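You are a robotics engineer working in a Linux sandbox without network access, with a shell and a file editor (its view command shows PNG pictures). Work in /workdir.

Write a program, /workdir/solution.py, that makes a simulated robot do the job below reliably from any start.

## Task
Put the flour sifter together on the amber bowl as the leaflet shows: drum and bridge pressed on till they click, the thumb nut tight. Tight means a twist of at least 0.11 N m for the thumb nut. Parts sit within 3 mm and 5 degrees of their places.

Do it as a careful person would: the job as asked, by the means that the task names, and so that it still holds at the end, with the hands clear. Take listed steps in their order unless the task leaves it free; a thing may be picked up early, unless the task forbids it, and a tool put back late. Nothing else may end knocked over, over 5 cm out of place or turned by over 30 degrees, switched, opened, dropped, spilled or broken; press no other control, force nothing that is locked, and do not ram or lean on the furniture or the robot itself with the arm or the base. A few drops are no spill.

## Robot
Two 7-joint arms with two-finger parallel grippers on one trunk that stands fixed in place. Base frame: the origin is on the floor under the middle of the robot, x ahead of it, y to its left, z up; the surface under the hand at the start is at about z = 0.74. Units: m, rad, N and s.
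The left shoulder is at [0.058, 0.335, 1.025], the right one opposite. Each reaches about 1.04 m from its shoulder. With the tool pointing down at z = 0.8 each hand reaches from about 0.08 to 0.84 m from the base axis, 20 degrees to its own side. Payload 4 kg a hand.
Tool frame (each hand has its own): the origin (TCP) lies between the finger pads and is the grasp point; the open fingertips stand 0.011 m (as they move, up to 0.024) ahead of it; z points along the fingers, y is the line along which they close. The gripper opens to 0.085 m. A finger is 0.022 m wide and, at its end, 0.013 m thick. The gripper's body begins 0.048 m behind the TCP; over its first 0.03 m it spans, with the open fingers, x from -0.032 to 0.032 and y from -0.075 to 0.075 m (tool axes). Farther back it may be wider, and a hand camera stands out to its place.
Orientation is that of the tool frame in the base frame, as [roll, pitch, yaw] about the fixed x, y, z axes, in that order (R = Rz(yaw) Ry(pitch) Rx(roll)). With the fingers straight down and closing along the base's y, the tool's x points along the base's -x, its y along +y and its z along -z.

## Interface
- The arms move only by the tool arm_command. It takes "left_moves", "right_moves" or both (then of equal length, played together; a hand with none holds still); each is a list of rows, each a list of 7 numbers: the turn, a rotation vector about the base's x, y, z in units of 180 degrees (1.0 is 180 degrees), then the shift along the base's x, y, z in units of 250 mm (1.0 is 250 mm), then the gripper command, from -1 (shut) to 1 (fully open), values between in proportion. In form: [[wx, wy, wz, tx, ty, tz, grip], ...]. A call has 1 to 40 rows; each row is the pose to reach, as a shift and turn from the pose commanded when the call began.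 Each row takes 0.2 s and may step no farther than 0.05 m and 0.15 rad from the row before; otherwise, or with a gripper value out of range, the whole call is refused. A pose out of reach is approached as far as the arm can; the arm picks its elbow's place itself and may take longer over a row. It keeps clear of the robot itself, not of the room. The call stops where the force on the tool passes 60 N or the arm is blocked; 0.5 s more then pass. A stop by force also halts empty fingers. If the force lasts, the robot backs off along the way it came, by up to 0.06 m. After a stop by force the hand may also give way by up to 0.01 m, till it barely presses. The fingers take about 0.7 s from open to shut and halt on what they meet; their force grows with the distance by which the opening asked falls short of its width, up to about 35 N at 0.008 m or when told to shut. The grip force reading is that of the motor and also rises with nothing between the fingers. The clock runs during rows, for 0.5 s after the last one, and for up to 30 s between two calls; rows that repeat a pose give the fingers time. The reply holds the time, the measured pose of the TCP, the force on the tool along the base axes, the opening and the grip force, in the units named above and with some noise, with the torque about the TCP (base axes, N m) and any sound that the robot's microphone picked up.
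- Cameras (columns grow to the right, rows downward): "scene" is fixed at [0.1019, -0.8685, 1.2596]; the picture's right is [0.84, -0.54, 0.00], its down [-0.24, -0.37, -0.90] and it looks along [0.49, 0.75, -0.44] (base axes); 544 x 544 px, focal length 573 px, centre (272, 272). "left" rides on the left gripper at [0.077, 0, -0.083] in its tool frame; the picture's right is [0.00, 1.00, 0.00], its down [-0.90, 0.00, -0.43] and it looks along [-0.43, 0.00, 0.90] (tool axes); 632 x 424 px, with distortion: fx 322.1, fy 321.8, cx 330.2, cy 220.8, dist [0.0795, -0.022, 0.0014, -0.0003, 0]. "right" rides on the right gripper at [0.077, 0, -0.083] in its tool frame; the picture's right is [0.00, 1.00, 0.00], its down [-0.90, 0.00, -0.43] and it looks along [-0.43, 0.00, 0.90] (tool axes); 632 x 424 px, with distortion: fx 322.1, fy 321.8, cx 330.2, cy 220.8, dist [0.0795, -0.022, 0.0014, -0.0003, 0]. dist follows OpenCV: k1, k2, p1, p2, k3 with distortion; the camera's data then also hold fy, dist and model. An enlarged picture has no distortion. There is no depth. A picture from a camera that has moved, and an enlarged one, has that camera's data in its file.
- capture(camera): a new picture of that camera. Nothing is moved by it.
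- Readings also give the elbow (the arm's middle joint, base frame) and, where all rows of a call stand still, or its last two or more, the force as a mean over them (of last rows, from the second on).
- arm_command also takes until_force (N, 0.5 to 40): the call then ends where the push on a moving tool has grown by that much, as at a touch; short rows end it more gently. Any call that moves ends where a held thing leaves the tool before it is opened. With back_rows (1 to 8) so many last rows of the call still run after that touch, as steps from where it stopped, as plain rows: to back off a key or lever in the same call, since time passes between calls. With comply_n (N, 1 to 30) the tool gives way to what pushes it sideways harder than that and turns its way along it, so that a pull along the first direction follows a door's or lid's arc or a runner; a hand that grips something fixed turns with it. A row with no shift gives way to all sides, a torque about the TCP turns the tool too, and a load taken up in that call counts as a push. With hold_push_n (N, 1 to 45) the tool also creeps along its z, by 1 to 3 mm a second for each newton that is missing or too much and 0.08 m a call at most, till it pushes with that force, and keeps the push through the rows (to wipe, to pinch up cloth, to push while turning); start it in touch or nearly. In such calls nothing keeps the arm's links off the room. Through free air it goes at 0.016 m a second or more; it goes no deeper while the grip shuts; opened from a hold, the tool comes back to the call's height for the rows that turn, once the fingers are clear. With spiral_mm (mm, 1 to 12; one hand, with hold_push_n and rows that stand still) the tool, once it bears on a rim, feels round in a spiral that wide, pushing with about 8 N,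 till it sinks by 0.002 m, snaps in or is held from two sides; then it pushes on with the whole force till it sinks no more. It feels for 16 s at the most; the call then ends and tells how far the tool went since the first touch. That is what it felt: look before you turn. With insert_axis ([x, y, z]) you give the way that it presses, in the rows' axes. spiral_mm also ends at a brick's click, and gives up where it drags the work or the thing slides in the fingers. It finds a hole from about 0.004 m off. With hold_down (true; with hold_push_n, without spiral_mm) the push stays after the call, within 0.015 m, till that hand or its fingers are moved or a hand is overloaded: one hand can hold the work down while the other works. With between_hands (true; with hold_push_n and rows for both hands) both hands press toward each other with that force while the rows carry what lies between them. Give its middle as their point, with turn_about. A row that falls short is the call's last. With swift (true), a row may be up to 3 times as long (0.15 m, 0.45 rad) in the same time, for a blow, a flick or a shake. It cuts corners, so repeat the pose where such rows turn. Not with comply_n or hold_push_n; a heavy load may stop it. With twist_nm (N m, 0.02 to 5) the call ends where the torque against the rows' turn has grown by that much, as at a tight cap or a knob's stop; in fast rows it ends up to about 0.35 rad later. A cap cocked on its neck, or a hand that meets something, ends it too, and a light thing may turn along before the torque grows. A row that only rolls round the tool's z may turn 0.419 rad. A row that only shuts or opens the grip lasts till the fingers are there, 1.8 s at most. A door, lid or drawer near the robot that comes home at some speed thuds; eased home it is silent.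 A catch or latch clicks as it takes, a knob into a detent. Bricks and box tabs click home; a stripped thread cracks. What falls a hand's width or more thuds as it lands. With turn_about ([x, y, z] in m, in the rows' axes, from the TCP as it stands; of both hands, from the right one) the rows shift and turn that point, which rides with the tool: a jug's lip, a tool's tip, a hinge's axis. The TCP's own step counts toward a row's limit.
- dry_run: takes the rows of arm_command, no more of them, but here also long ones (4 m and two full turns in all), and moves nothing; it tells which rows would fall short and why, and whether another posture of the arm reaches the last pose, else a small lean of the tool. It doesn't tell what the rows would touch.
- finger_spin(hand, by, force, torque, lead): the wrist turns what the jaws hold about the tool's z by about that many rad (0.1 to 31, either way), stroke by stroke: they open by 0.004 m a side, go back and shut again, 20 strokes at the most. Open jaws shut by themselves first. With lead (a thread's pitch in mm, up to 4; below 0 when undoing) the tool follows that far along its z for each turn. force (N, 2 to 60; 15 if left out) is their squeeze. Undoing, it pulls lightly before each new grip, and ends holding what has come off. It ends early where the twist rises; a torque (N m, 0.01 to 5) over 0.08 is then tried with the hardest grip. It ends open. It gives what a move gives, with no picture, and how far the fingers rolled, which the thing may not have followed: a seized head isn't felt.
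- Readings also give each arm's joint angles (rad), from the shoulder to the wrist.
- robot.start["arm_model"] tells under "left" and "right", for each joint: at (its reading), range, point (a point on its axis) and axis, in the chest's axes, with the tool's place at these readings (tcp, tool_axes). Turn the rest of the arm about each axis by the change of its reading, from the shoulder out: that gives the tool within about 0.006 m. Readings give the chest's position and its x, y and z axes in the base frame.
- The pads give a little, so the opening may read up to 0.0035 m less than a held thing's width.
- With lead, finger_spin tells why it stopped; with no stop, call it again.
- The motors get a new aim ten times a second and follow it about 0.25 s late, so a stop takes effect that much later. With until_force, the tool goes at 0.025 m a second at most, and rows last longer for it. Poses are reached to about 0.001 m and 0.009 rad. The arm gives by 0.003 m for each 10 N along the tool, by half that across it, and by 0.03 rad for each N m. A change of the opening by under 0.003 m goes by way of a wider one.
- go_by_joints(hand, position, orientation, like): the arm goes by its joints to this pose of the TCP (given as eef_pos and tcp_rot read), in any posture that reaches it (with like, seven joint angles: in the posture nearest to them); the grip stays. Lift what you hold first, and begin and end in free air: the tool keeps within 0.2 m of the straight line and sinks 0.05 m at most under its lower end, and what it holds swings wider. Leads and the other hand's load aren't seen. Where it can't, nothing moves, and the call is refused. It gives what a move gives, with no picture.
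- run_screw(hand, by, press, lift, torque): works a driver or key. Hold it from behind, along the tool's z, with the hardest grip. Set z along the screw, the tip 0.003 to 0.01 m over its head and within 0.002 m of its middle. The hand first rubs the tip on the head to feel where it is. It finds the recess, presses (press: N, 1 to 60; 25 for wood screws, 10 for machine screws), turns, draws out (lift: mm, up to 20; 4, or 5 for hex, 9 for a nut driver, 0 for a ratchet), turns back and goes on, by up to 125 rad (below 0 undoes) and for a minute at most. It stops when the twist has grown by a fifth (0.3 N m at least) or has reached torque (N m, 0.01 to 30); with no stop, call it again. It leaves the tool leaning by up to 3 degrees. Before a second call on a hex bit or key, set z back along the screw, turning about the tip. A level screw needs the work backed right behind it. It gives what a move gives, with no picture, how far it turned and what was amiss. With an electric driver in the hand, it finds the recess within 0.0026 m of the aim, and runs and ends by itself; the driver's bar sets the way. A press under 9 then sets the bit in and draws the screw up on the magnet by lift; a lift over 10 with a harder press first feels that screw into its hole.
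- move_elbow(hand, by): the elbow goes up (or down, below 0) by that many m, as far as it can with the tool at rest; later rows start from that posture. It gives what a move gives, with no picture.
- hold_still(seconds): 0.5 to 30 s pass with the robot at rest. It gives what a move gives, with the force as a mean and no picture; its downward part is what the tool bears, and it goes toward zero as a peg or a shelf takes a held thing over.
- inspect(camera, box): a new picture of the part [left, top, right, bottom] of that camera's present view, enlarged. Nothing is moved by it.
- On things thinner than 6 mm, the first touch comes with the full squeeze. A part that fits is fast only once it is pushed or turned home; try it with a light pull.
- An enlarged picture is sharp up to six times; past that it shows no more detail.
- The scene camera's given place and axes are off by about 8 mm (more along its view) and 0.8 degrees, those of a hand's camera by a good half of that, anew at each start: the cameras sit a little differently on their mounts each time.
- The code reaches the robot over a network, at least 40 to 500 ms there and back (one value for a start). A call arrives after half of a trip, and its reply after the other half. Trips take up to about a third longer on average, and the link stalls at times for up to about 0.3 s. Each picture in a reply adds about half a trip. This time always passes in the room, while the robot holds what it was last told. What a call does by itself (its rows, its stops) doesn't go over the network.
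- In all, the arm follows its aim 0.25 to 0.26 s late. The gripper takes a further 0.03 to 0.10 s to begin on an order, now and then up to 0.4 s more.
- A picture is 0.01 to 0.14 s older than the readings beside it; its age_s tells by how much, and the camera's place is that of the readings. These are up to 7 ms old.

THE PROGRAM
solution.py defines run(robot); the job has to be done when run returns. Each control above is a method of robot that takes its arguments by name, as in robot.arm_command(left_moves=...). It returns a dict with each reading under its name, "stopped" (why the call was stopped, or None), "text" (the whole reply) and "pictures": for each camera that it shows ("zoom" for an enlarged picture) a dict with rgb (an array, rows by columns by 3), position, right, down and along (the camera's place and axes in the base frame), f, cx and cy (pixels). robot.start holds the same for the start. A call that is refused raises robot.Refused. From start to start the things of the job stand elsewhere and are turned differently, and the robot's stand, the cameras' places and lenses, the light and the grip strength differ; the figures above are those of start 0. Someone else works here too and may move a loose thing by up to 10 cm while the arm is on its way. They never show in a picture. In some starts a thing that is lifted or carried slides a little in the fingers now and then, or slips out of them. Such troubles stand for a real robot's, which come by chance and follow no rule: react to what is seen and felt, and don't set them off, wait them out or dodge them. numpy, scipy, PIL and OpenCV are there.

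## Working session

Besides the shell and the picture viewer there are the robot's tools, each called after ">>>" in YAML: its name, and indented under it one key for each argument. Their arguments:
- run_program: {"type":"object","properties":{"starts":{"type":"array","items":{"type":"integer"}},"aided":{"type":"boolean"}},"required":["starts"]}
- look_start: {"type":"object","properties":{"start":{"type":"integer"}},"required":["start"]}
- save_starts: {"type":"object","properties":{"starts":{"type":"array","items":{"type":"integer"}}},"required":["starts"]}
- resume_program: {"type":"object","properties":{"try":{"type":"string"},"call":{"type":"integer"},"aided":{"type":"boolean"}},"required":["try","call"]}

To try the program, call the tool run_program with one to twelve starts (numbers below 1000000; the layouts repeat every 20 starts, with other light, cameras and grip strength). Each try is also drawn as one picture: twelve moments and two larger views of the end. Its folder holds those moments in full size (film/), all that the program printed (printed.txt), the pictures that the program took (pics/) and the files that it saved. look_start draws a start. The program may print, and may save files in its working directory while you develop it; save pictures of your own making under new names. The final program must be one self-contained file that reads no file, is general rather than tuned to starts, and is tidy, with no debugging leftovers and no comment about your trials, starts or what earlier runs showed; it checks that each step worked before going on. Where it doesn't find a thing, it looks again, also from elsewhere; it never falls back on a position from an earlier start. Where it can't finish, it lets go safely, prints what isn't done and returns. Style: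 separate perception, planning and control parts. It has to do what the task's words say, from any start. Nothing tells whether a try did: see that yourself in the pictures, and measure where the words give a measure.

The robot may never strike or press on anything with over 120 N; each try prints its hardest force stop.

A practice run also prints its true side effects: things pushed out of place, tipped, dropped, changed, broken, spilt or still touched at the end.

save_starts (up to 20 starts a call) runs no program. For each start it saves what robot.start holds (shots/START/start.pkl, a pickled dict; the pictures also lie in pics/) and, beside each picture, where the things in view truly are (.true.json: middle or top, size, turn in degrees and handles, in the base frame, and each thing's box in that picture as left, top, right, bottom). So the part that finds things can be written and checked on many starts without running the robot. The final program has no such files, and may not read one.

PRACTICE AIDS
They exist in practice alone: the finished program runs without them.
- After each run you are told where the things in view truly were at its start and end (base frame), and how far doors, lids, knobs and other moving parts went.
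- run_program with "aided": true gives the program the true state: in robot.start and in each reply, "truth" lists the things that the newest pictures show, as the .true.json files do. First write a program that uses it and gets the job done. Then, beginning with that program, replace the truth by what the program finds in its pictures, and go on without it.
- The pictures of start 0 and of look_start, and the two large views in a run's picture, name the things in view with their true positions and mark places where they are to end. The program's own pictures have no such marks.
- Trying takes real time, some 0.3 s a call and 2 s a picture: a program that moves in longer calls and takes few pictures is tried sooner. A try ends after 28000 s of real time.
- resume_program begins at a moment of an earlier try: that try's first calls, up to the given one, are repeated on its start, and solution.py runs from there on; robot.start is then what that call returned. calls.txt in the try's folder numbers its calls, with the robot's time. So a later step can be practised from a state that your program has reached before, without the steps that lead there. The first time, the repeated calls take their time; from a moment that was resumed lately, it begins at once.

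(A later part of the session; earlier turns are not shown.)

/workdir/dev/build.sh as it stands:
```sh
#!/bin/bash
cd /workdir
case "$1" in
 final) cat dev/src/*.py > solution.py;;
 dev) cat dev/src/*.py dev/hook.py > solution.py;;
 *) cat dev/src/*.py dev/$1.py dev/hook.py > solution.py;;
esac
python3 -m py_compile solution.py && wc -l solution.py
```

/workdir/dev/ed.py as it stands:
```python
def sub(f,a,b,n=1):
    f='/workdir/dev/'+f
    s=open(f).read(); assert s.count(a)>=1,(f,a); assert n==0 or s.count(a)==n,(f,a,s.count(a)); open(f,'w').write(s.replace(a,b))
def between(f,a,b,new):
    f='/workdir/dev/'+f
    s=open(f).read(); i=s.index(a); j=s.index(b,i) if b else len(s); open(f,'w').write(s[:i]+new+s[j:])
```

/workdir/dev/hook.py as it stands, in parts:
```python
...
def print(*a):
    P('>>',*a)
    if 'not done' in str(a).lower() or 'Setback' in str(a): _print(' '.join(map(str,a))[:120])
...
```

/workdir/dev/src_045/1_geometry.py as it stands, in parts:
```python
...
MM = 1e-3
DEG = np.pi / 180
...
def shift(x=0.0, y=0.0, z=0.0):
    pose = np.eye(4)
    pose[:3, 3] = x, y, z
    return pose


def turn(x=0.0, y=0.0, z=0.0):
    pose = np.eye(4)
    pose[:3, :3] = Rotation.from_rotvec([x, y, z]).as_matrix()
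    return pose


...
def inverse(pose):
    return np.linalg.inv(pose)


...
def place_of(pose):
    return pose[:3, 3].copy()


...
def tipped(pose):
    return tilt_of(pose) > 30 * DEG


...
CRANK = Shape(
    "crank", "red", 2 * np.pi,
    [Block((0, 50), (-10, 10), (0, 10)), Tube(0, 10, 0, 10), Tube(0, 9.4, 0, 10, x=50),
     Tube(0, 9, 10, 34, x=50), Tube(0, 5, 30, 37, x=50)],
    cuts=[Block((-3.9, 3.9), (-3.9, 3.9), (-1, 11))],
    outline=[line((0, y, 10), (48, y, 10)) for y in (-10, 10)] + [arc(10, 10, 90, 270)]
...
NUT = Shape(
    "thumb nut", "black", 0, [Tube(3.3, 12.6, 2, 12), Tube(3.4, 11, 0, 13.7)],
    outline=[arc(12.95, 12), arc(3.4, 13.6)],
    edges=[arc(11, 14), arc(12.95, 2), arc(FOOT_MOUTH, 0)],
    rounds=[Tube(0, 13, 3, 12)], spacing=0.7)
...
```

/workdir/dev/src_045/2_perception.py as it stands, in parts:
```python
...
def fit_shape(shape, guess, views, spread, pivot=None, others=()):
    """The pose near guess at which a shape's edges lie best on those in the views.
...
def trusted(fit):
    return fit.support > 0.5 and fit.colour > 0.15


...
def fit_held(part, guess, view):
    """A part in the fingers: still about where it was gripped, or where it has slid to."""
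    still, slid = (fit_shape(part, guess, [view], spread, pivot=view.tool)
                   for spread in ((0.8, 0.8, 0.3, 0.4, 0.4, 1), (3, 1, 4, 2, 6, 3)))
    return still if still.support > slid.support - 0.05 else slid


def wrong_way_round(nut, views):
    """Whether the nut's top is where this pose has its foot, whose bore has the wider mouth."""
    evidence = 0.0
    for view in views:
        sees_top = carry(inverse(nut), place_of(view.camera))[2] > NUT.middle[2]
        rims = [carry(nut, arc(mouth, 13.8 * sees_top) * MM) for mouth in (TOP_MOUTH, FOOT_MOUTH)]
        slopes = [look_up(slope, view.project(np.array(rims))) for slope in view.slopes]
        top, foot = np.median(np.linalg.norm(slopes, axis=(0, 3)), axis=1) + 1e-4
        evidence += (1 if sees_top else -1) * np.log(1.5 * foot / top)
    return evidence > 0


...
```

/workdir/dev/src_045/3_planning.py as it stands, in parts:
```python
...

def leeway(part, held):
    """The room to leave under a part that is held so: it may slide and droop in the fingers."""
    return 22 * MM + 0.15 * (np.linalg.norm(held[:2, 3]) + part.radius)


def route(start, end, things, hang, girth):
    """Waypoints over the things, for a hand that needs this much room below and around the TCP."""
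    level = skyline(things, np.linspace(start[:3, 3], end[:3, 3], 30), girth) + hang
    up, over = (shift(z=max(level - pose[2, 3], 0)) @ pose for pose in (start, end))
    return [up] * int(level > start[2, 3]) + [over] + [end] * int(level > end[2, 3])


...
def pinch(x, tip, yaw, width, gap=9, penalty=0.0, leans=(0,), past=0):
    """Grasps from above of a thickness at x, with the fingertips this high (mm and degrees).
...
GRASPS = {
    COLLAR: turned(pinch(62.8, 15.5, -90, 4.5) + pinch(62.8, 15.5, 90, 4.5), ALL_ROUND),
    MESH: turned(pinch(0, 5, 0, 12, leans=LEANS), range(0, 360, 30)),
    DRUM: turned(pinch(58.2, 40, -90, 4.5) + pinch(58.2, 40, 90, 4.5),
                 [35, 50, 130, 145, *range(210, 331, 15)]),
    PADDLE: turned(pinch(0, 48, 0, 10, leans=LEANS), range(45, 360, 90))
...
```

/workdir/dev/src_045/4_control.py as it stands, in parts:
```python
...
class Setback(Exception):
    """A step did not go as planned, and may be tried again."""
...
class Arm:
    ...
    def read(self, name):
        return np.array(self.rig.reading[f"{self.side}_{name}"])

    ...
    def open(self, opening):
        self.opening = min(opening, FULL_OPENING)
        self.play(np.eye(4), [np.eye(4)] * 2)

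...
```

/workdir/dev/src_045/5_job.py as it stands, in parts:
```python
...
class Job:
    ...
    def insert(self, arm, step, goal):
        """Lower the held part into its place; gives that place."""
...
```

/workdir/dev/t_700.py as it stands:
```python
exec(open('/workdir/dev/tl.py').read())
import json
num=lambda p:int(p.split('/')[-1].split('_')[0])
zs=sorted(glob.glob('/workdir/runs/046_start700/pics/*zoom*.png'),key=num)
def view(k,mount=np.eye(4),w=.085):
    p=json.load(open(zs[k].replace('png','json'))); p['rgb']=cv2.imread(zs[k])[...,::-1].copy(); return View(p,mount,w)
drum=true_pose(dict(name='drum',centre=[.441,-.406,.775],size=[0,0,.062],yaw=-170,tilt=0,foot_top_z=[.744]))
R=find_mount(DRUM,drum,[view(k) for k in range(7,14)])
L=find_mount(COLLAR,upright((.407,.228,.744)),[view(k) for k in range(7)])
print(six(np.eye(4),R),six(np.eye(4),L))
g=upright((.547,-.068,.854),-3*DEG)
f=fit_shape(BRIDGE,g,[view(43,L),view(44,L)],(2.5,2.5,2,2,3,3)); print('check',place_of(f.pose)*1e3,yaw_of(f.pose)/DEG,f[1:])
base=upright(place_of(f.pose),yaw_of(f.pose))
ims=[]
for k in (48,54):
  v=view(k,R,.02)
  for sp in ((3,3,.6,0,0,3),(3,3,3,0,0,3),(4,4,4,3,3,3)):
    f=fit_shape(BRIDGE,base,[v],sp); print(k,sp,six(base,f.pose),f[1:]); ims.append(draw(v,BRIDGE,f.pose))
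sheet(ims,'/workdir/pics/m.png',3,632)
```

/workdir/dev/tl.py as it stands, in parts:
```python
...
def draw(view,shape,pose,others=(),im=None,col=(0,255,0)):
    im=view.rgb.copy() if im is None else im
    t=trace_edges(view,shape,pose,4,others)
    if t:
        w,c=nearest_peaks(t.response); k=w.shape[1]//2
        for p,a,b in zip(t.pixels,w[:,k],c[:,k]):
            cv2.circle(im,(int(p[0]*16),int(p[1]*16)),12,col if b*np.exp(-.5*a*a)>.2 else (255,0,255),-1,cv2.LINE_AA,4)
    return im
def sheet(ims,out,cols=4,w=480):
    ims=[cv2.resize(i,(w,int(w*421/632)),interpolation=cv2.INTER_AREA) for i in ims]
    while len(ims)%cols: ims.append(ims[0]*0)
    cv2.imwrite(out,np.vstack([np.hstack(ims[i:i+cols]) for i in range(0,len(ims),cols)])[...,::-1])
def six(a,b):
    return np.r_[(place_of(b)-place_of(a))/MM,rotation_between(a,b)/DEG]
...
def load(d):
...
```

View /workdir/pics/m.png

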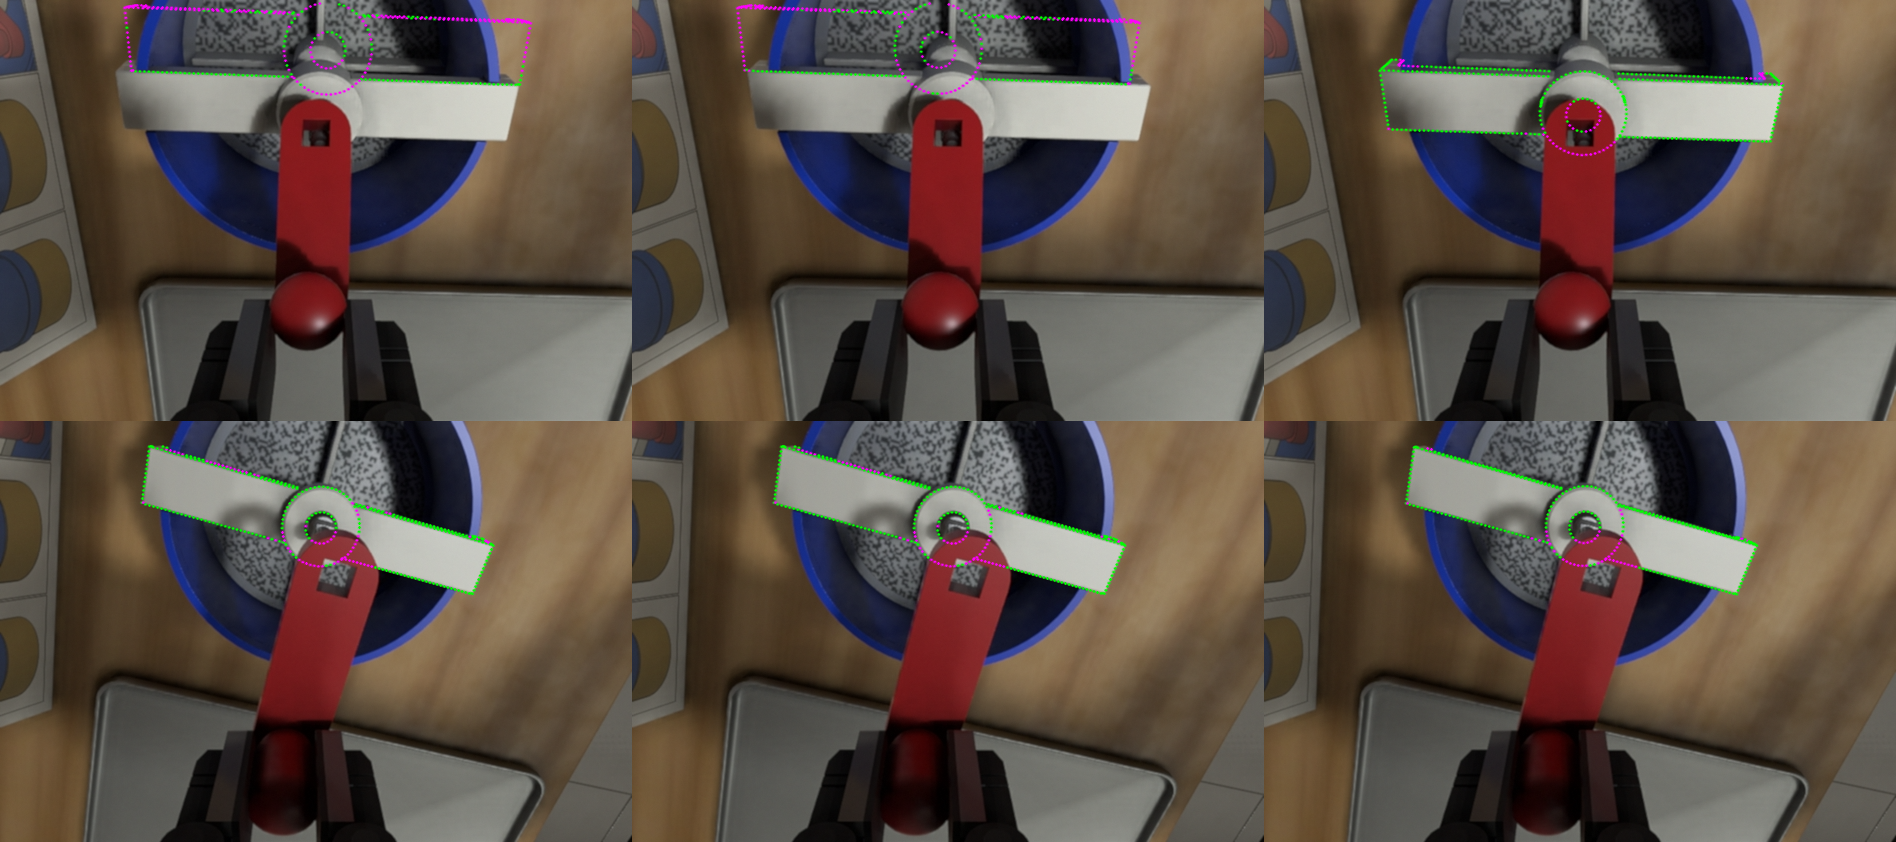

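```bash
cd /workdir; sed -i '/^ims=\[\]/,$d' dev/t_700.py; cat >> dev/t_700.py <<'E'
ims=[]
v=view(48,R,.018); v47=view(47,R,.02)
held=inverse(GRASPS[CRANK][0].tool)
f47=fit_held(CRANK,v47.tool@held,v47); print('47',six(v47.tool@held,f47.pose),f47[1:]); ims.append(draw(v47,CRANK,f47.pose))
h=inverse(v47.tool)@f47.pose
g=v.tool@h; print('planned',place_of(g)*1e3,'tool',place_of(v.tool)*1e3)
f=fit_held(CRANK,g,v); print('as program',six(g,f.pose),f[1:]); ims.append(draw(v,CRANK,f.pose))
best=max((fit_shape(CRANK,shift(0,dy,dz)@g@turn(y=-a*DEG),[v],(5,5,5,3,8,3)) for dz in (-.02,-.03,-.04) for dy in (-.015,0,.015) for a in (0,15,30)),key=merit)
print('free',place_of(best.pose)*1e3,six(g,best.pose),best[1:]); ims.append(draw(v,CRANK,best.pose))
sheet(ims,'/workdir/pics/m.png',3,632)
E
python3 dev/t_700.py; cat dev/slips.py | head -30
```

```text
[ 3.48  0.04 -8.55  0.06  0.04 -0.13] [-1.67  3.1   4.73  0.09 -0.15 -0.33]
check [547.78 -70.02 854.38] -0.4315732220420857 (np.float64(0.8841379310344828), np.float64(0.739991533544171))
47 [-6.13 -1.63  0.6  -0.73  5.6  -1.37] (np.float64(0.4621212121212121), np.float32(0.737092))
planned [545.85 -36.6  947.36] tool [547.42 -20.52 972.34]
as program [ 1.98 12.05 -1.16 22.24 -1.71  0.47] (np.float64(0.6086956521739131), np.float32(0.7911862))
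free [546.67 -54.07 899.69] [  0.82 -17.47 -47.66  29.03  -0.59  -0.11] (np.float64(0.9935064935064936), np.float32(0.81416196))
import glob,re,sys
n=0
for d in sorted(glob.glob('/workdir/runs/0*')):
    k=int(d.split('/')[-1][:3])
    if k<int(sys.argv[1]) or k in (31,32,38,39,40,41,42): continue
    try: L=open(d+'/out.txt').read().split('\n')
    except: continue
    n+=1; part=None
    for i,l in enumerate(L):
        if l.startswith('>> grasp'): part=l.split()[2]
        if l.startswith('  c') and ('left the tool' in l or 'thud' in l):
            prev=[x for x in L[:i] if x.startswith('  c')][-1]
            p=lambda s:re.search(r' p(\[.*?\])',s)[1]
            tr=next((x for x in L[i:] if x.startswith('>> truth')),None)
            t=[v for kk,v in eval(tr[9:]).items() if kk[:4]==part[:4]] if tr else None
            end=[x for x in L if re.match('>> (Done|Not)',x)]
            print(d[-12:],part,p(prev),'->',p(l),re.findall(r'row \d+|thud',l)[:3],t,end[-1][3:12] if end else '')
print(n)
```

View /workdir/pics/m.png

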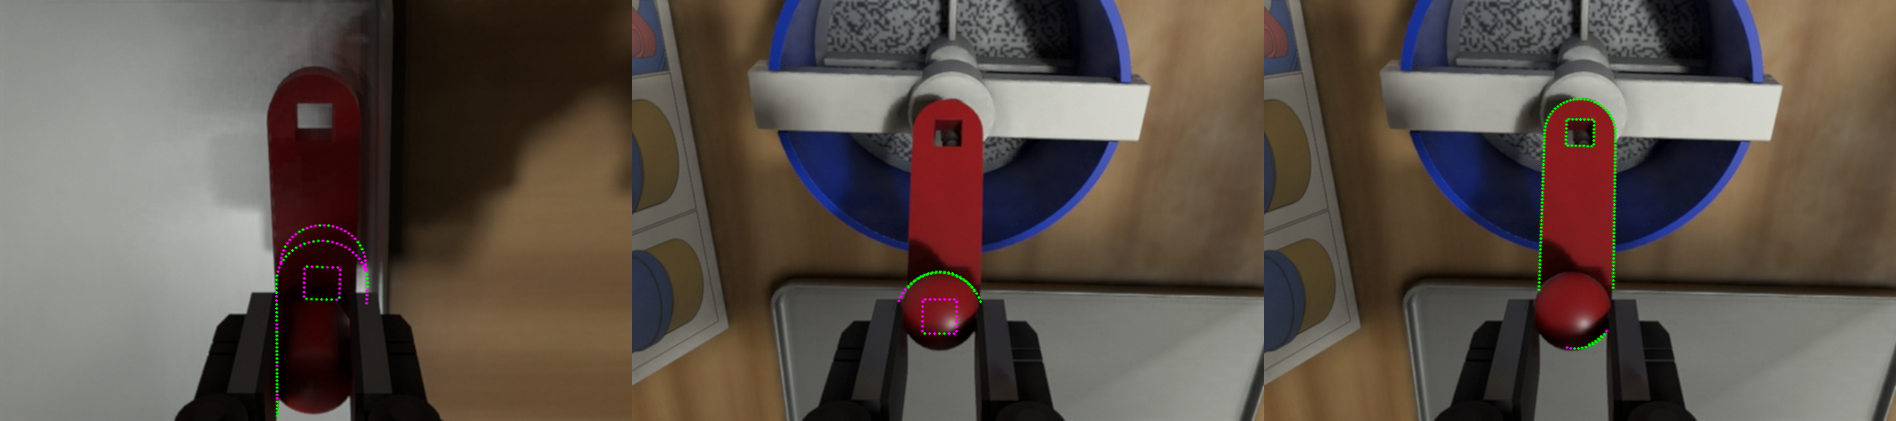

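```bash
cd /workdir; sed -i '/^ims=\[\]/,$d' dev/t_700.py; cat >> dev/t_700.py <<'E'
v=view(48,R,.018); v47=view(47,R,.018)
held=inverse(pinch(50,14,0,18)[0].tool)
f47=fit_held(CRANK,v47.tool@held,v47); print('47',six(v47.tool@held,f47.pose),f47[1:])
h=inverse(v47.tool)@f47.pose
g=v.tool@h; print('planned',place_of(g)*1e3,'tool',place_of(v.tool)*1e3)
for sp in ((0.8, 0.8, 0.3, 0.4, 0.4, 1), (3, 1, 4, 2, 6, 3),(4,1,7,2,14,3),(5,1,8,2,18,3)):
    f=fit_shape(CRANK,g,[v],sp,pivot=v.tool); print(sp,six(g,f.pose),f[1:])
    f=fit_shape(CRANK,f.pose,[v],(3,1,4,2,6,3),pivot=v.tool); print('   again',six(g,f.pose),f[1:])
E
python3 dev/t_700.py
cat > dev/t_held.py <<'E'
exec(open('/workdir/dev/tl.py').read())
import collections
S=collections.defaultdict(list)
for d in [x for a in sys.argv[1:] for x in sorted(glob.glob('/workdir/runs/'+a))]:
    if not os.path.exists(d+'/log.pkl'): continue
    _,L=pickle.load(open(d+'/log.pkl','rb'))
    for i,(a,b) in enumerate(zip(L,L[1:])):
        if tuple(a['spread'])==(0.8, 0.8, 0.3, 0.4, 0.4, 1) and not tipped(a['guess']):
            c=a if a['fit'][1]>b['fit'][1]-.05 else b
            S[a['shape']].append((round(float(c['fit'][1]),2),round(float(np.linalg.norm(six(a['guess'],c['fit'][0])[:3])),1),d[-12:],i))
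for k,v in S.items():
    s=np.array([x[0] for x in v]); print(k,len(v),np.percentile(s,[0,2,10,50,90]),'largest slides',sorted([x[1] for x in v])[-5:])
E
python3 dev/t_held.py '02[6-9]*' '030*' '033*' '037*' '043*' '044*' '045*'
```

```text
[ 3.48  0.04 -8.55  0.06  0.04 -0.13] [-1.67  3.1   4.73  0.09 -0.15 -0.33]
check [547.78 -70.02 854.38] -0.4315732220420857 (np.float64(0.8841379310344828), np.float64(0.739991533544171))
47 [-0.46  0.14 -0.01 -0.02  0.03 -0.02] (np.float64(0.9821428571428571), np.float32(0.78824294))
planned [548.28 -70.27 934.92] tool [547.42 -20.52 972.34]
(0.8, 0.8, 0.3, 0.4, 0.4, 1) [ 0.5   1.87 -0.08  0.14 -0.02  0.52] (np.float64(0.4268292682926829), np.float32(0.444265))
   again [ -0.73   9.45 -17.69  11.01   1.01   0.07] (np.float64(0.5337423312883436), np.float32(0.55575854))
(3, 1, 4, 2, 6, 3) [ -3.18   2.44 -17.33   7.79   0.62  -3.04] (np.float64(0.6171428571428571), np.float32(0.4363585))
   again [ -2.95   2.79 -20.12   8.41   0.29  -3.2 ] (np.float64(0.6077348066298343), np.float32(0.55257463))
(4, 1, 7, 2, 14, 3) [ -1.49  26.5  -25.55  28.67   0.78  -1.19] (np.float64(0.6290322580645161), np.float32(0.7751804))
   again [ -1.5   26.47 -25.78  28.47   0.76  -1.25] (np.float64(0.6033057851239669), np.float32(0.7778177))
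(5, 1, 8, 2, 18, 3) [ -1.5   26.54 -25.56  28.57   0.79  -1.17] (np.float64(0.5967741935483871), np.float32(0.77949196))
   again [ -1.5   26.44 -25.75  28.36   0.75  -1.27] (np.float64(0.6115702479338843), np.float32(0.7757823))
collar 145 [0.83 0.87 0.89 0.93 0.98] largest slides [3.2, 3.3, 4.7, 6.2, 8.1]
mesh disc 145 [0.8  0.83 0.87 0.92 0.95] largest slides [5.3, 7.1, 8.3, 11.9, 18.1]
drum 145 [0.88 0.93 0.96 0.98 0.99] largest slides [4.0, 5.5, 6.3, 6.5, 14.5]
paddle 145 [0.33 0.87 0.91 0.94 0.97] largest slides [3.8, 4.1, 4.9, 6.0, 6.0]
bridge 151 [0.79 0.84 0.85 0.9  0.93] largest slides [2.4, 2.6, 2.6, 3.3, 3.7]
crank 139 [0.82 0.87 0.93 0.98 1.  ] largest slides [3.5, 4.9, 11.8, 12.9, 13.0]
thumb nut 132 [0.59 0.65 0.69 0.74 0.84] largest slides [2.1, 2.6, 2.6, 2.8, 4.6]
```

```bash
cd /workdir; sed -i 's/and not tipped(a\[.guess.\])/and tipped(a["guess"])==bool(os.environ.get("T"))/' dev/t_held.py; T=1 python3 dev/t_held.py '03[4-6]*' '045*'; grep -n "fit_held" dev/src/*.py dev/hook.py
```

```text
crank 38 [0.92 0.93 0.95 0.99 1.  ] largest slides [1.2, 1.2, 1.3, 1.4, 1.5]
thumb nut 43 [0.58 0.61 0.63 0.69 0.83] largest slides [1.2, 1.2, 1.4, 1.4, 1.5]
dev/src/2_perception.py:355:def fit_held(part, guess, view):
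dev/src/5_job.py:292:        fit = fit_held(part, arm.pose @ arm.load.pose, view)
```

```bash
cd /workdir; cp -r dev/src dev/src_046; python3 - <<'E'
import sys; sys.path.insert(0,'dev')
from ed import *
between('src/2_perception.py','def fit_held','def wrong_way_round','''def fit_held(part, guess, view):
    """A held part's pose: still about where it was gripped, or where it has slid to.

    None if neither fits clearly. The knurled nut never fits as well as the smooth parts do.
    """
    still, slid = (fit_shape(part, guess, [view], spread, pivot=view.tool)
                   for spread in ((0.8, 0.8, 0.3, 0.4, 0.4, 1), (3, 1, 4, 2, 6, 3)))
    fit = still if still.support > slid.support - 0.05 else slid
    return fit.pose if trusted(fit) and (part is NUT or fit.support > 0.7) else None


''')
sub('src/5_job.py','''        fit = fit_held(part, arm.pose @ arm.load.pose, view)
        if not arm.holding or not trusted(fit):
            raise Setback(f"the {part.name} is not in the fingers as it was")
        arm.load = arm.load._replace(pose=inverse(arm.pose) @ fit.pose)
''','''        pose = fit_held(part, arm.pose @ arm.load.pose, view)
        if pose is None or not arm.holding:
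            raise Setback(f"the {part.name} is not in the fingers as it was")
        arm.load = arm.load._replace(pose=inverse(arm.pose) @ pose)
''')
between('src/3_planning.py','def leeway','def route','''def leeway(part, held):
    """The room to leave under a part that is held so: it may slide and droop in the fingers.

    The slim crank may even swing right down.
    """
    lever = np.linalg.norm(held[:2, 3])
    return 22 * MM + (0.8 * lever if part is CRANK else 0.15 * (lever + part.radius))


''')
E
cat dev/e14.py; dev/build.sh dev
```

```text
def carry_to(job, part, grasps, goals):
    b = job.bench
    _, arm, grasp, goal = job.plan(b.arms, part, b.loose[part], grasps, goals)
    job.approach(arm, part, grasp); job.grip(arm, part, grasp)
    b.travel(arm, plumb(shift(z=0.08) @ goal @ grasp.tool))
    b.loose[part] = goal
    job.put_down(arm); arm.move(plumb(arm.pose))
    return arm, goal
def lay(job, part, side, rng, flip):
    b = job.bench; pose = b.loose[part]
    spot = free_spot(min(b.trays, key=lambda t: apart(t, pose)), b.found(part))
    G = [g for yaw in (-90, 90) for g in pinch(50, 14, yaw, 18, leans=(-22, 22))] if part is CRANK else turned(pinch(0, 3, 90, 26, gap=6, leans=(-22, 22), past=-3), (0, 180))
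    R = (shift(z=.011) @ turn(x=side * 78 * DEG) @ shift(z=-.007 * (part is NUT) - .003 * (part is CRANK)))
    G = [g for g in G if abs(tilt_of(R @ g.tool @ DOWN)) < 60 * DEG]
    goals = [upright(spot + (0, 0, .003), y * DEG) @ R for y in ALL_ROUND]
    if part is NUT:
        best = min(((min(o[0] for a in b.arms for o in rate_grasps(G, pose @ turn(z=y * DEG), goals[::3], .1, a.posture, b.found(part), 2)), y) for y in range(0, 360, 45)))
        pose = b.loose[part] = pose @ turn(z=best[1] * DEG)
    arm, goal = carry_to(job, part, G, goals)
    if tell(job, arm, part, 'LAID')['tilt'] < 30: return
    if flip:
        b.loose[part] = goal @ inverse(R) @ shift(z=-.003) @ TIPPED[NUT][0] @ END_OVER_END if side > 0 else None
        p = b.loose[part]; b.loose[part] = upright(place_of(p), yaw_of(p) + np.pi) @ turn(x=90 * DEG)
        job.turn_up(part); tell(job, arm, part, 'FLIPPED'); return
    pose = b.loose[part] = b.examine(part, goal, TABLE + .002).pose
    for _ in range(200):
        p = np.array([b.depth + rng.uniform(-.15, .15), np.sign(pose[1, 3]) * rng.uniform(0.1, .38)])
        z = TABLE + .004 * any(TRAY.solids[0].distance(carry(inverse(tr), (*p, TABLE + .005))) < 0 for tr in b.trays)
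        g = shift(*(p - pose[:2, 3]), z - TABLE - .004) @ pose
        g = upright(place_of(g), rng.uniform(0, 6.3)) @ shift(*-place_of(g)) @ g
        if crowding(carry(g, part.points) + (0, 0, .0045), [x for x in b.found(part)]) < 3 and apart(g, b.stack[BOWL]) > .16: break
    arm, goal = carry_to(job, part, SIDE_TURNS[part], [g])
    tell(job, arm, part, 'MOVED')
def tell(job, arm, part, tag):
    job.rig.call('capture', camera='scene'); job.rig.call('capture', camera=arm.side)
    t = [t for n, t in _truth.items() if n.split()[-1] == part.name.split()[-1]][0]
    print('Setback-info', tag, part.name, t['centre'], 'tilt', t['tilt'], 'yaw', t['yaw'], 'call', _state['n']); return t
def run(robot):
    global wrong_way_round
    job = Job(robot); b = job.bench
    for step in STEPS[:5]:
        if not job.complete(step): return
    rng = np.random.default_rng(int(b.stack[BOWL][0, 3] * 1e5))
    keep = wrong_way_round; wrong_way_round = lambda *a: False
    for part in (CRANK, NUT):
        try: lay(job, part, rng.choice([-1, 1]) if part is CRANK else 1, rng, part is NUT and rng.random() < .6)
        except Setback as e:
            print('Setback in lay', e); job.let_go()
    wrong_way_round = keep
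    b.loose[CRANK] = b.loose[NUT] = None
    for step in STEPS[5:]:
        if not job.complete(step): print('Not done'); break
    job.retire()
1867 solution.py
```

```bash
cd /workdir; (cat dev/e14.py | sed "s/print('Setback-info', tag/print('info', tag/"; echo "GRASPS[CRANK] = GRASPS[CRANK][6:]") > dev/e19.py; dev/build.sh e19
```

```text
1922 solution.py
```

>>> run_program:
  starts: [723,726,728,730,736,739]
  aided: true

```text
start 723: the program ran to its end; ended at 1750 s after 760 calls; force stops 0; side effects: none; picture: runs/052_start723/film.png
truly, at the start (base frame, m): amber bowl middle [0.611, -0.111, 0.77], turned 34.0 degrees; sifter collar middle [0.472, 0.174, 0.757], turned -90.0 degrees; mesh disc middle [0.62, 0.207, 0.754], turned -176.0 degrees; sifter paddle middle [0.628, -0.392, 0.79], turned -173.0 degrees; sifter crank middle [0.627, -0.477, 0.762], turned 3.0 degrees; sifter drum middle [0.417, -0.34, 0.775], turned 76.0 degrees; sifter bridge middle [0.474, 0.32, 0.756], turned 44.0 degrees; thumb nut middle [0.452, -0.485, 0.751], turned 59.0 degrees; mesh tray middle [0.549, 0.214, 0.746], turned -90.0 degrees; drum tray middle [0.544, -0.401, 0.746], turned -87.0 degrees; sifter leaflet middle [0.847, -0.094, 0.873], turned -91.0 degrees
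truly, at the end (base frame, m): amber bowl middle [0.609, -0.111, 0.77], turned 32.0 degrees; sifter collar middle [0.608, -0.11, 0.803], turned -89.0 degrees; mesh disc middle [0.609, -0.111, 0.813], turned -171.0 degrees; sifter paddle middle [0.609, -0.11, 0.853], turned -178.0 degrees; sifter crank middle [0.609, -0.083, 0.894], turned 91.0 degrees; sifter drum middle [0.609, -0.129, 0.837], turned -179.0 degrees; sifter bridge middle [0.608, -0.11, 0.865], turned -178.0 degrees; thumb nut middle [0.609, -0.109, 0.895], turned 65.0 degrees; drum tray middle [0.544, -0.401, 0.746], turned -87.0 degrees
Setback: the crank is not to be seen.
Setback: the crank cannot be stood up.

start 726: the program ran to its end; ended at 1304 s after 682 calls; force stops 0; side effects: none; picture: runs/052_start726/film.png
truly, at the start (base frame, m): amber bowl middle [0.643, 0.015, 0.77], turned -55.0 degrees; sifter collar middle [0.469, 0.224, 0.757], turned -91.0 degrees; mesh disc middle [0.648, 0.245, 0.754], turned 76.0 degrees; sifter paddle middle [0.657, -0.284, 0.79], turned 102.0 degrees; sifter crank middle [0.665, -0.461, 0.762], turned 145.0 degrees; sifter drum middle [0.462, -0.301, 0.775], turned -47.0 degrees; sifter bridge middle [0.612, 0.383, 0.757], turned 143.0 degrees; thumb nut middle [0.639, -0.521, 0.747], turned -15.0 degrees; mesh tray middle [0.547, 0.262, 0.746], turned -91.0 degrees; drum tray middle [0.549, -0.362, 0.746], turned -92.0 degrees
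truly, at the end (base frame, m): amber bowl middle [0.641, 0.015, 0.77], turned -55.0 degrees; sifter collar middle [0.641, 0.014, 0.803], turned -89.0 degrees; mesh disc middle [0.641, 0.014, 0.813], turned 84.0 degrees; sifter paddle middle [0.641, 0.014, 0.853], turned 92.0 degrees; sifter crank middle [0.587, -0.315, 0.762], turned -177.0 degrees; sifter drum middle [0.641, -0.005, 0.837], turned -178.0 degrees; sifter bridge middle [0.641, 0.014, 0.865], turned -178.0 degrees; thumb nut middle [0.538, -0.414, 0.751], turned 0.0 degrees; drum tray middle [0.549, -0.362, 0.746], turned -92.0 degrees; mesh tray middle [0.547, 0.262, 0.746], turned -91.0 degrees
Setback: the crank is not to be seen.
Setback: the right arm finds no way.
Setback: the right arm finds no way.
Setback: the right arm finds no way.
Setback: the right arm finds no way.
Setback: the right arm finds no way.
Not done

start 728: the program ran to its end; ended at 1347 s after 661 calls; force stops 0; side effects: none; picture: runs/052_start728/film.png
truly, at the start (base frame, m): amber bowl middle [0.388, 0.148, 0.77], turned 76.0 degrees; sifter collar middle [0.38, 0.377, 0.757], turned -89.0 degrees; mesh disc middle [0.547, 0.405, 0.754], turned 6.0 degrees; sifter paddle middle [0.565, 0.029, 0.786], turned -172.0 degrees; sifter crank middle [0.526, -0.298, 0.762], turned 161.0 degrees; sifter drum middle [0.319, -0.193, 0.775], turned 82.0 degrees; sifter bridge middle [0.367, 0.537, 0.757], turned 86.0 degrees; thumb nut middle [0.386, -0.297, 0.751], turned -31.0 degrees; mesh tray middle [0.457, 0.418, 0.746], turned -89.0 degrees; drum tray middle [0.442, -0.201, 0.746], turned -90.0 degrees
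truly, at the end (base frame, m): amber bowl middle [0.389, 0.149, 0.77], turned 76.0 degrees; sifter collar middle [0.39, 0.148, 0.803], turned -85.0 degrees; mesh disc middle [0.39, 0.148, 0.813], turned 9.0 degrees; sifter paddle middle [0.39, 0.148, 0.853], turned -175.0 degrees; sifter crank middle [0.392, 0.122, 0.894], turned -84.0 degrees; sifter drum middle [0.388, 0.167, 0.837], turned 4.0 degrees; sifter bridge middle [0.39, 0.148, 0.865], turned -176.0 degrees; thumb nut middle [0.39, 0.148, 0.895], turned 5.0 degrees; mesh tray middle [0.457, 0.418, 0.746], turned -89.0 degrees; drum tray middle [0.441, -0.208, 0.746], turned -90.0 degrees
Setback: the mesh disc is not where it was.
Setback: the crank is not to be seen.
Setback: the right hand met something on its way down.
Setback: the crank is not in the fingers as it was.

start 730: the program ran to its end; ended at 1356 s after 534 calls; force stops 0; side effects: none; picture: runs/052_start730/film.png
truly, at the start (base frame, m): amber bowl middle [0.36, 0.087, 0.77], turned 59.0 degrees; sifter collar middle [0.28, 0.438, 0.757], turned -88.0 degrees; mesh disc middle [0.479, 0.422, 0.754], turned 134.0 degrees; sifter paddle middle [0.457, -0.184, 0.79], turned 87.0 degrees; sifter crank middle [0.346, -0.367, 0.758], turned 167.0 degrees; sifter drum middle [0.33, -0.159, 0.775], turned 179.0 degrees; sifter bridge middle [0.483, 0.214, 0.751], turned 176.0 degrees; thumb nut middle [0.501, -0.377, 0.747], turned -18.0 degrees; mesh tray middle [0.389, 0.419, 0.746], turned -91.0 degrees; sifter leaflet middle [0.695, 0.092, 0.873], turned -91.0 degrees; drum tray middle [0.407, -0.187, 0.746], turned -91.0 degrees
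truly, at the end (base frame, m): amber bowl middle [0.36, 0.086, 0.77], turned 59.0 degrees; sifter collar middle [0.362, 0.086, 0.803], turned -89.0 degrees; mesh disc middle [0.361, 0.086, 0.813], turned 133.0 degrees; sifter paddle middle [0.361, 0.086, 0.853], turned 91.0 degrees; sifter crank middle [0.361, 0.059, 0.894], turned -89.0 degrees; sifter drum middle [0.362, 0.105, 0.837], turned -1.0 degrees; sifter bridge middle [0.362, 0.086, 0.865], turned 179.0 degrees; thumb nut middle [0.361, 0.085, 0.895], turned -45.0 degrees; mesh tray middle [0.389, 0.419, 0.746], turned -91.0 degrees
Setback: the crank is not to be seen.

start 736: the program ran to its end; ended at 1520 s after 665 calls; force stops 0; side effects: none; picture: runs/052_start736/film.png
truly, at the start (base frame, m): amber bowl middle [0.637, 0.034, 0.77], turned 37.0 degrees; sifter collar middle [0.505, 0.29, 0.757], turned -59.0 degrees; mesh disc middle [0.697, 0.335, 0.754], turned -179.0 degrees; sifter paddle middle [0.723, -0.283, 0.79], turned -73.0 degrees; sifter crank middle [0.652, -0.386, 0.762], turned -23.0 degrees; sifter drum middle [0.529, -0.252, 0.775], turned -89.0 degrees; sifter bridge middle [0.585, 0.487, 0.755], turned -131.0 degrees; thumb nut middle [0.69, -0.175, 0.751], turned -110.0 degrees; drum tray middle [0.607, -0.296, 0.746], turned -90.0 degrees; mesh tray middle [0.61, 0.315, 0.746], turned -90.0 degrees; sifter leaflet middle [0.892, 0.01, 0.873], turned -90.0 degrees
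truly, at the end (base frame, m): amber bowl middle [0.637, 0.035, 0.77], turned 37.0 degrees; sifter collar middle [0.639, 0.035, 0.803], turned -62.0 degrees; mesh disc middle [0.639, 0.036, 0.813], turned -178.0 degrees; sifter paddle middle [0.638, 0.035, 0.853], turned -1.0 degrees; sifter crank middle [0.638, 0.008, 0.894], turned -89.0 degrees; sifter drum middle [0.638, 0.054, 0.837], turned 1.0 degrees; sifter bridge middle [0.639, 0.035, 0.865], turned -179.0 degrees; thumb nut middle [0.638, 0.034, 0.895], turned 94.0 degrees; mesh tray middle [0.61, 0.315, 0.746], turned -90.0 degrees; drum tray middle [0.607, -0.296, 0.746], turned -90.0 degrees
Setback: the drum is not where it was.
Setback: the paddle is not in the fingers as it was.
Setback: the crank is not to be seen.
Setback: the right arm was stopped on its way: stopped in row 7 (right hand): the held thing left the tool; the commande

start 739: the program ran to its end; ended at 946 s after 458 calls; force stops 0; side effects: none; picture: runs/052_start739/film.png
truly, at the start (base frame, m): amber bowl middle [0.455, -0.108, 0.77], turned 89.0 degrees; sifter collar middle [0.442, 0.194, 0.757], turned 30.0 degrees; mesh disc middle [0.631, 0.194, 0.754], turned -88.0 degrees; sifter paddle middle [0.631, -0.372, 0.79], turned -17.0 degrees; sifter crank middle [0.702, -0.185, 0.758], turned 79.0 degrees; sifter drum middle [0.467, -0.409, 0.775], turned -20.0 degrees; sifter bridge middle [0.62, 0.309, 0.755], turned 161.0 degrees; thumb nut middle [0.548, -0.596, 0.747], turned 30.0 degrees; mesh tray middle [0.551, 0.232, 0.746], turned -88.0 degrees; drum tray middle [0.56, -0.395, 0.746], turned -90.0 degrees
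truly, at the end (base frame, m): amber bowl middle [0.454, -0.107, 0.77], turned 88.0 degrees; sifter collar middle [0.453, -0.106, 0.803], turned 27.0 degrees; mesh disc middle [0.453, -0.107, 0.813], turned -91.0 degrees; sifter paddle middle [0.454, -0.106, 0.853], turned -1.0 degrees; sifter crank middle [0.454, -0.079, 0.894], turned 89.0 degrees; sifter drum middle [0.453, -0.125, 0.837], turned 178.0 degrees; sifter bridge middle [0.453, -0.106, 0.865], turned 178.0 degrees; thumb nut middle [0.454, -0.105, 0.895], turned -149.0 degrees; drum tray middle [0.56, -0.395, 0.746], turned -90.0 degrees
Setback in lay the right arm finds no way
Setback: the crank is not to be seen.
```

```bash
cd /workdir; dev/build.sh final; f=runs/052_start726/out.txt; n=$(grep -n "finds no way" $f | head -1 | cut -d: -f1); sed -n "$((n-16)),$((n+12))p" $f | grep -v "fit#" | cut -c1-330; echo; f=runs/052_start739/out.txt; n=$(grep -n "finds no way" $f | head -1 | cut -d: -f1); sed -n "$((n-7)),$((n+2))p" $f | grep -v "fit#" | cut -c1-330
```

```text
1766 solution.py
>> grasp crank 64.7 right
  c428 t880 arm_co r 18  p[ 546.3 -390.   844.5] f[0.1, 0.1, -0.3] w35.9 q[-0.8  0.8 -0.4  1.8 -0.5  0.8  1.4] e1.32 
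  c429 t881 arm_co r 2  p[ 546.3 -389.9  844.4] f[0.0, 0.1, 0.5] w35.9 q[-0.8  0.8 -0.4  1.8 -0.5  0.8  1.4] e1.32 
  c431 t884 arm_co r 6  p[ 559.8 -318.4  882.1] f[0.2, 0.2, 0.3] w35.9 q[ 0.1  0.6  0.1  1.6 -0.1  1.   0.5] e1.37 
  c432 t889 arm_co r 19 {'until_force': 4} p[ 559.5 -318.8  825. ] f[0.0, 0.6, 0.9] w35.9 q[ 0.1  0.7  0.1  1.6 -0.1  0.8  0.5] e1.35 
  c434 t893 arm_co r 15 {'until_force': 4} p[ 560.  -319.1  782.8] f[-0.2, -0.6, -0.3] w35.9 q[ 0.1  0.8  0.1  1.7 -0.1  0.7  0.5] e1.33 
  c435 t895 arm_co r 2  p[ 560.  -319.1  782.9] f[-0.8, 0.8, 0.0] w17.0 q[ 0.1  0.8  0.1  1.7 -0.1  0.7  0.5] e1.33 
  c436 t897 arm_co r 4  p[ 559.1 -319.   798. ] f[-0.3, 0.1, 0.1] w17.0 q[ 0.1  0.7  0.1  1.7 -0.1  0.7  0.5] e1.34 
>> in hand [ 0.14  0.22  0.11 -0.1  -0.08 -0.4 ]
  c438 t904 arm_co r 28  p[633.   31.7 996.8] f[0.6, 0.9, -0.9] w17.0 q[ 0.6  1.2  0.4  0.  -0.4  2.  -1.7] e1.19 | right hand out of reach, approached as far as the arm can: row 25 (row 25: joint 4 at its end (1 is at the shoulder); short by 0.02 m and 0.087 rad)
  c439 t905 arm_co r 3  p[ 632.5   30.4 1000.5] f[-0.1, 0.3, -0.4] w17.0 q[ 0.6  1.2  0.4  0.  -0.4  2.  -1.7] e1.19 | right hand out of reach, approached as far as the arm can: row 1 (row 1: joint 4 at its end (1 is at the shoulder); short by 0.013 m and 0.0 rad)
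>> Setback: the right arm finds no way.
  c440 t912 arm_co r 25  p[ 559.2 -316.9  808.9] f[0.6, -0.6, -0.6] w17.0 q[ 0.1  0.7  0.1  1.6 -0.1  0.8  0.5] e1.34 
  c441 t919 arm_co r 36 {'until_force': 3} p[ 559.9 -317.3  782.9] f[-1.6, 0.6, 0.1] w17.0 q[ 0.1  0.8  0.1  1.7 -0.1  0.7  0.5] e1.33 | stopped in row 29 (right hand): the force on the tool changed by as much as was asked; the commanded pose now lies on the row's line, as far along as the tool got
>> seated [ -32.   -324.54 -109.5     0.07   -0.      6.88]
  c442 t920 arm_co r 2  p[ 559.  -317.7  782.9] f[0.3, 0.1, -0.1] w36.7 q[ 0.1  0.8  0.1  1.7 -0.1  0.7  0.5] e1.33 
  c443 t922 arm_co r 5  p[ 559.3 -317.4  833.5] f[1.1, 0.0, 0.5] w36.7 q[ 0.1  0.7  0.1  1.6 -0.1  0.8  0.5] e1.35 
  c444 t926 arm_co r 12  p[ 370.9 -559.3  999. ] f[-0.3, -0.5, -0.1] w36.7 q[-0.4  0.2  0.3  1.8 -0.1  1.2  0.7] e1.43 
  c446 t930 arm_co l 6  p[ 494.3  462.7 1021.4] f[-0.5, 0.1, -0.2] w46.0 q[-0.2  0.2  0.6  1.9 -0.9  1.   1.2] e1.43 
  c449 t933 arm_co l 6  p[ 632.6  364.7 1028.6] f[1.0, 0.0, 0.2] w46.0 q[ 0.3  0.7  0.7  1.1 -0.5  1.5  0.4] e1.35 
  c452 t937 arm_co l 8  p[ 552.3  122.3 1000. ] f[0.3, -0.2, 0.1] w46.0 q[ 1.3  0.8  1.   1.4  0.   1.2 -0.4] e1.32 
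  c455 t940 arm_co l 8  p[ 635.1   97.1 1051.9] f[0.1, -0.6, -0.4] w46.0 q[ 0.6  0.7  0.7  0.9 -0.6  1.5 -0.1] e1.34 
  c457 t945 arm_co l 15  p[371.1 561.3 999.3] f[-0.6, 0.5, -0.3] w46.0 q[ 0.1  0.3  0.9  1.8 -0.3  1.2  0.9] e1.42 
  c459 t948 arm_co r 6  p[ 494.  -464.3 1021.8] f[-0.2, 0.4, 0.8] w36.7 q[-0.5  0.2  0.2  1.9 -0.8  1.   1.1] e1.44 

   DRY right hand would fall short: row 11, 12, 13 (row 11: joint 4 at its end (1 is at the shoulder); short by 0.005 m and 0.017 rad; another posture of the arm reaches the last pose)
>> grasp crank 127.7 right
  c228 t370 arm_co r 17  p[633.6 -78.7 950.7] f[0.7, 0.2, 0.0] w28.1 q[ 0.9  0.8  0.5  1.2  0.3  1.1 -0.9] e1.30 
  c229 t371 arm_co r 2  p[633.7 -78.7 950.9] f[-0.9, -0.2, 0.4] w36.1 q[ 0.9  0.8  0.5  1.2  0.3  1.1 -0.9] e1.30 
  c231 t374 arm_co r 13  p[ 685.  -130.8  952.6] f[0.3, -0.5, 0.0] w36.1 q[ 0.4  1.2  0.2  0.1 -0.1  2.  -0.5] e1.18 | right hand out of reach, approached as far as the arm can: row 8 (row 8: the arm is stretched; short by 0.007 m and 0.052 rad)
  c232 t380 arm_co r 2  p[ 683.2 -131.5  968.1] f[0.3, 0.1, -0.3] w36.1 q[ 0.4  1.2 -0.1  0.   0.2  2.  -0.5] e1.17 | right hand out of reach, approached as far as the arm can: row 1 (row 1: joint 4, 6 at its end (1 is at the shoulder); short by 0.01 m and 0.017 rad)
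>> Setback in lay the right arm finds no way
  c233 t382 arm_co r 2  p[ 683.2 -131.3  968.4] f[0.3, -0.2, -0.7] w49.9 q[ 0.4  1.2 -0.1  0.   0.2  2.  -0.5] e1.17 
  c234 t386 arm_co r 4  p[ 680.7 -132.8  983.7] f[-0.5, 0.5, 0.1] w49.9 q[ 0.4  1.2 -0.3  0.   0.4  2.  -0.5] e1.18 | right hand out of reach, approached as far as the arm can: row 3 (row 3: joint 4, 6 at its end (1 is at the shoulder); short by 0.009 m and 0.017 rad)
```

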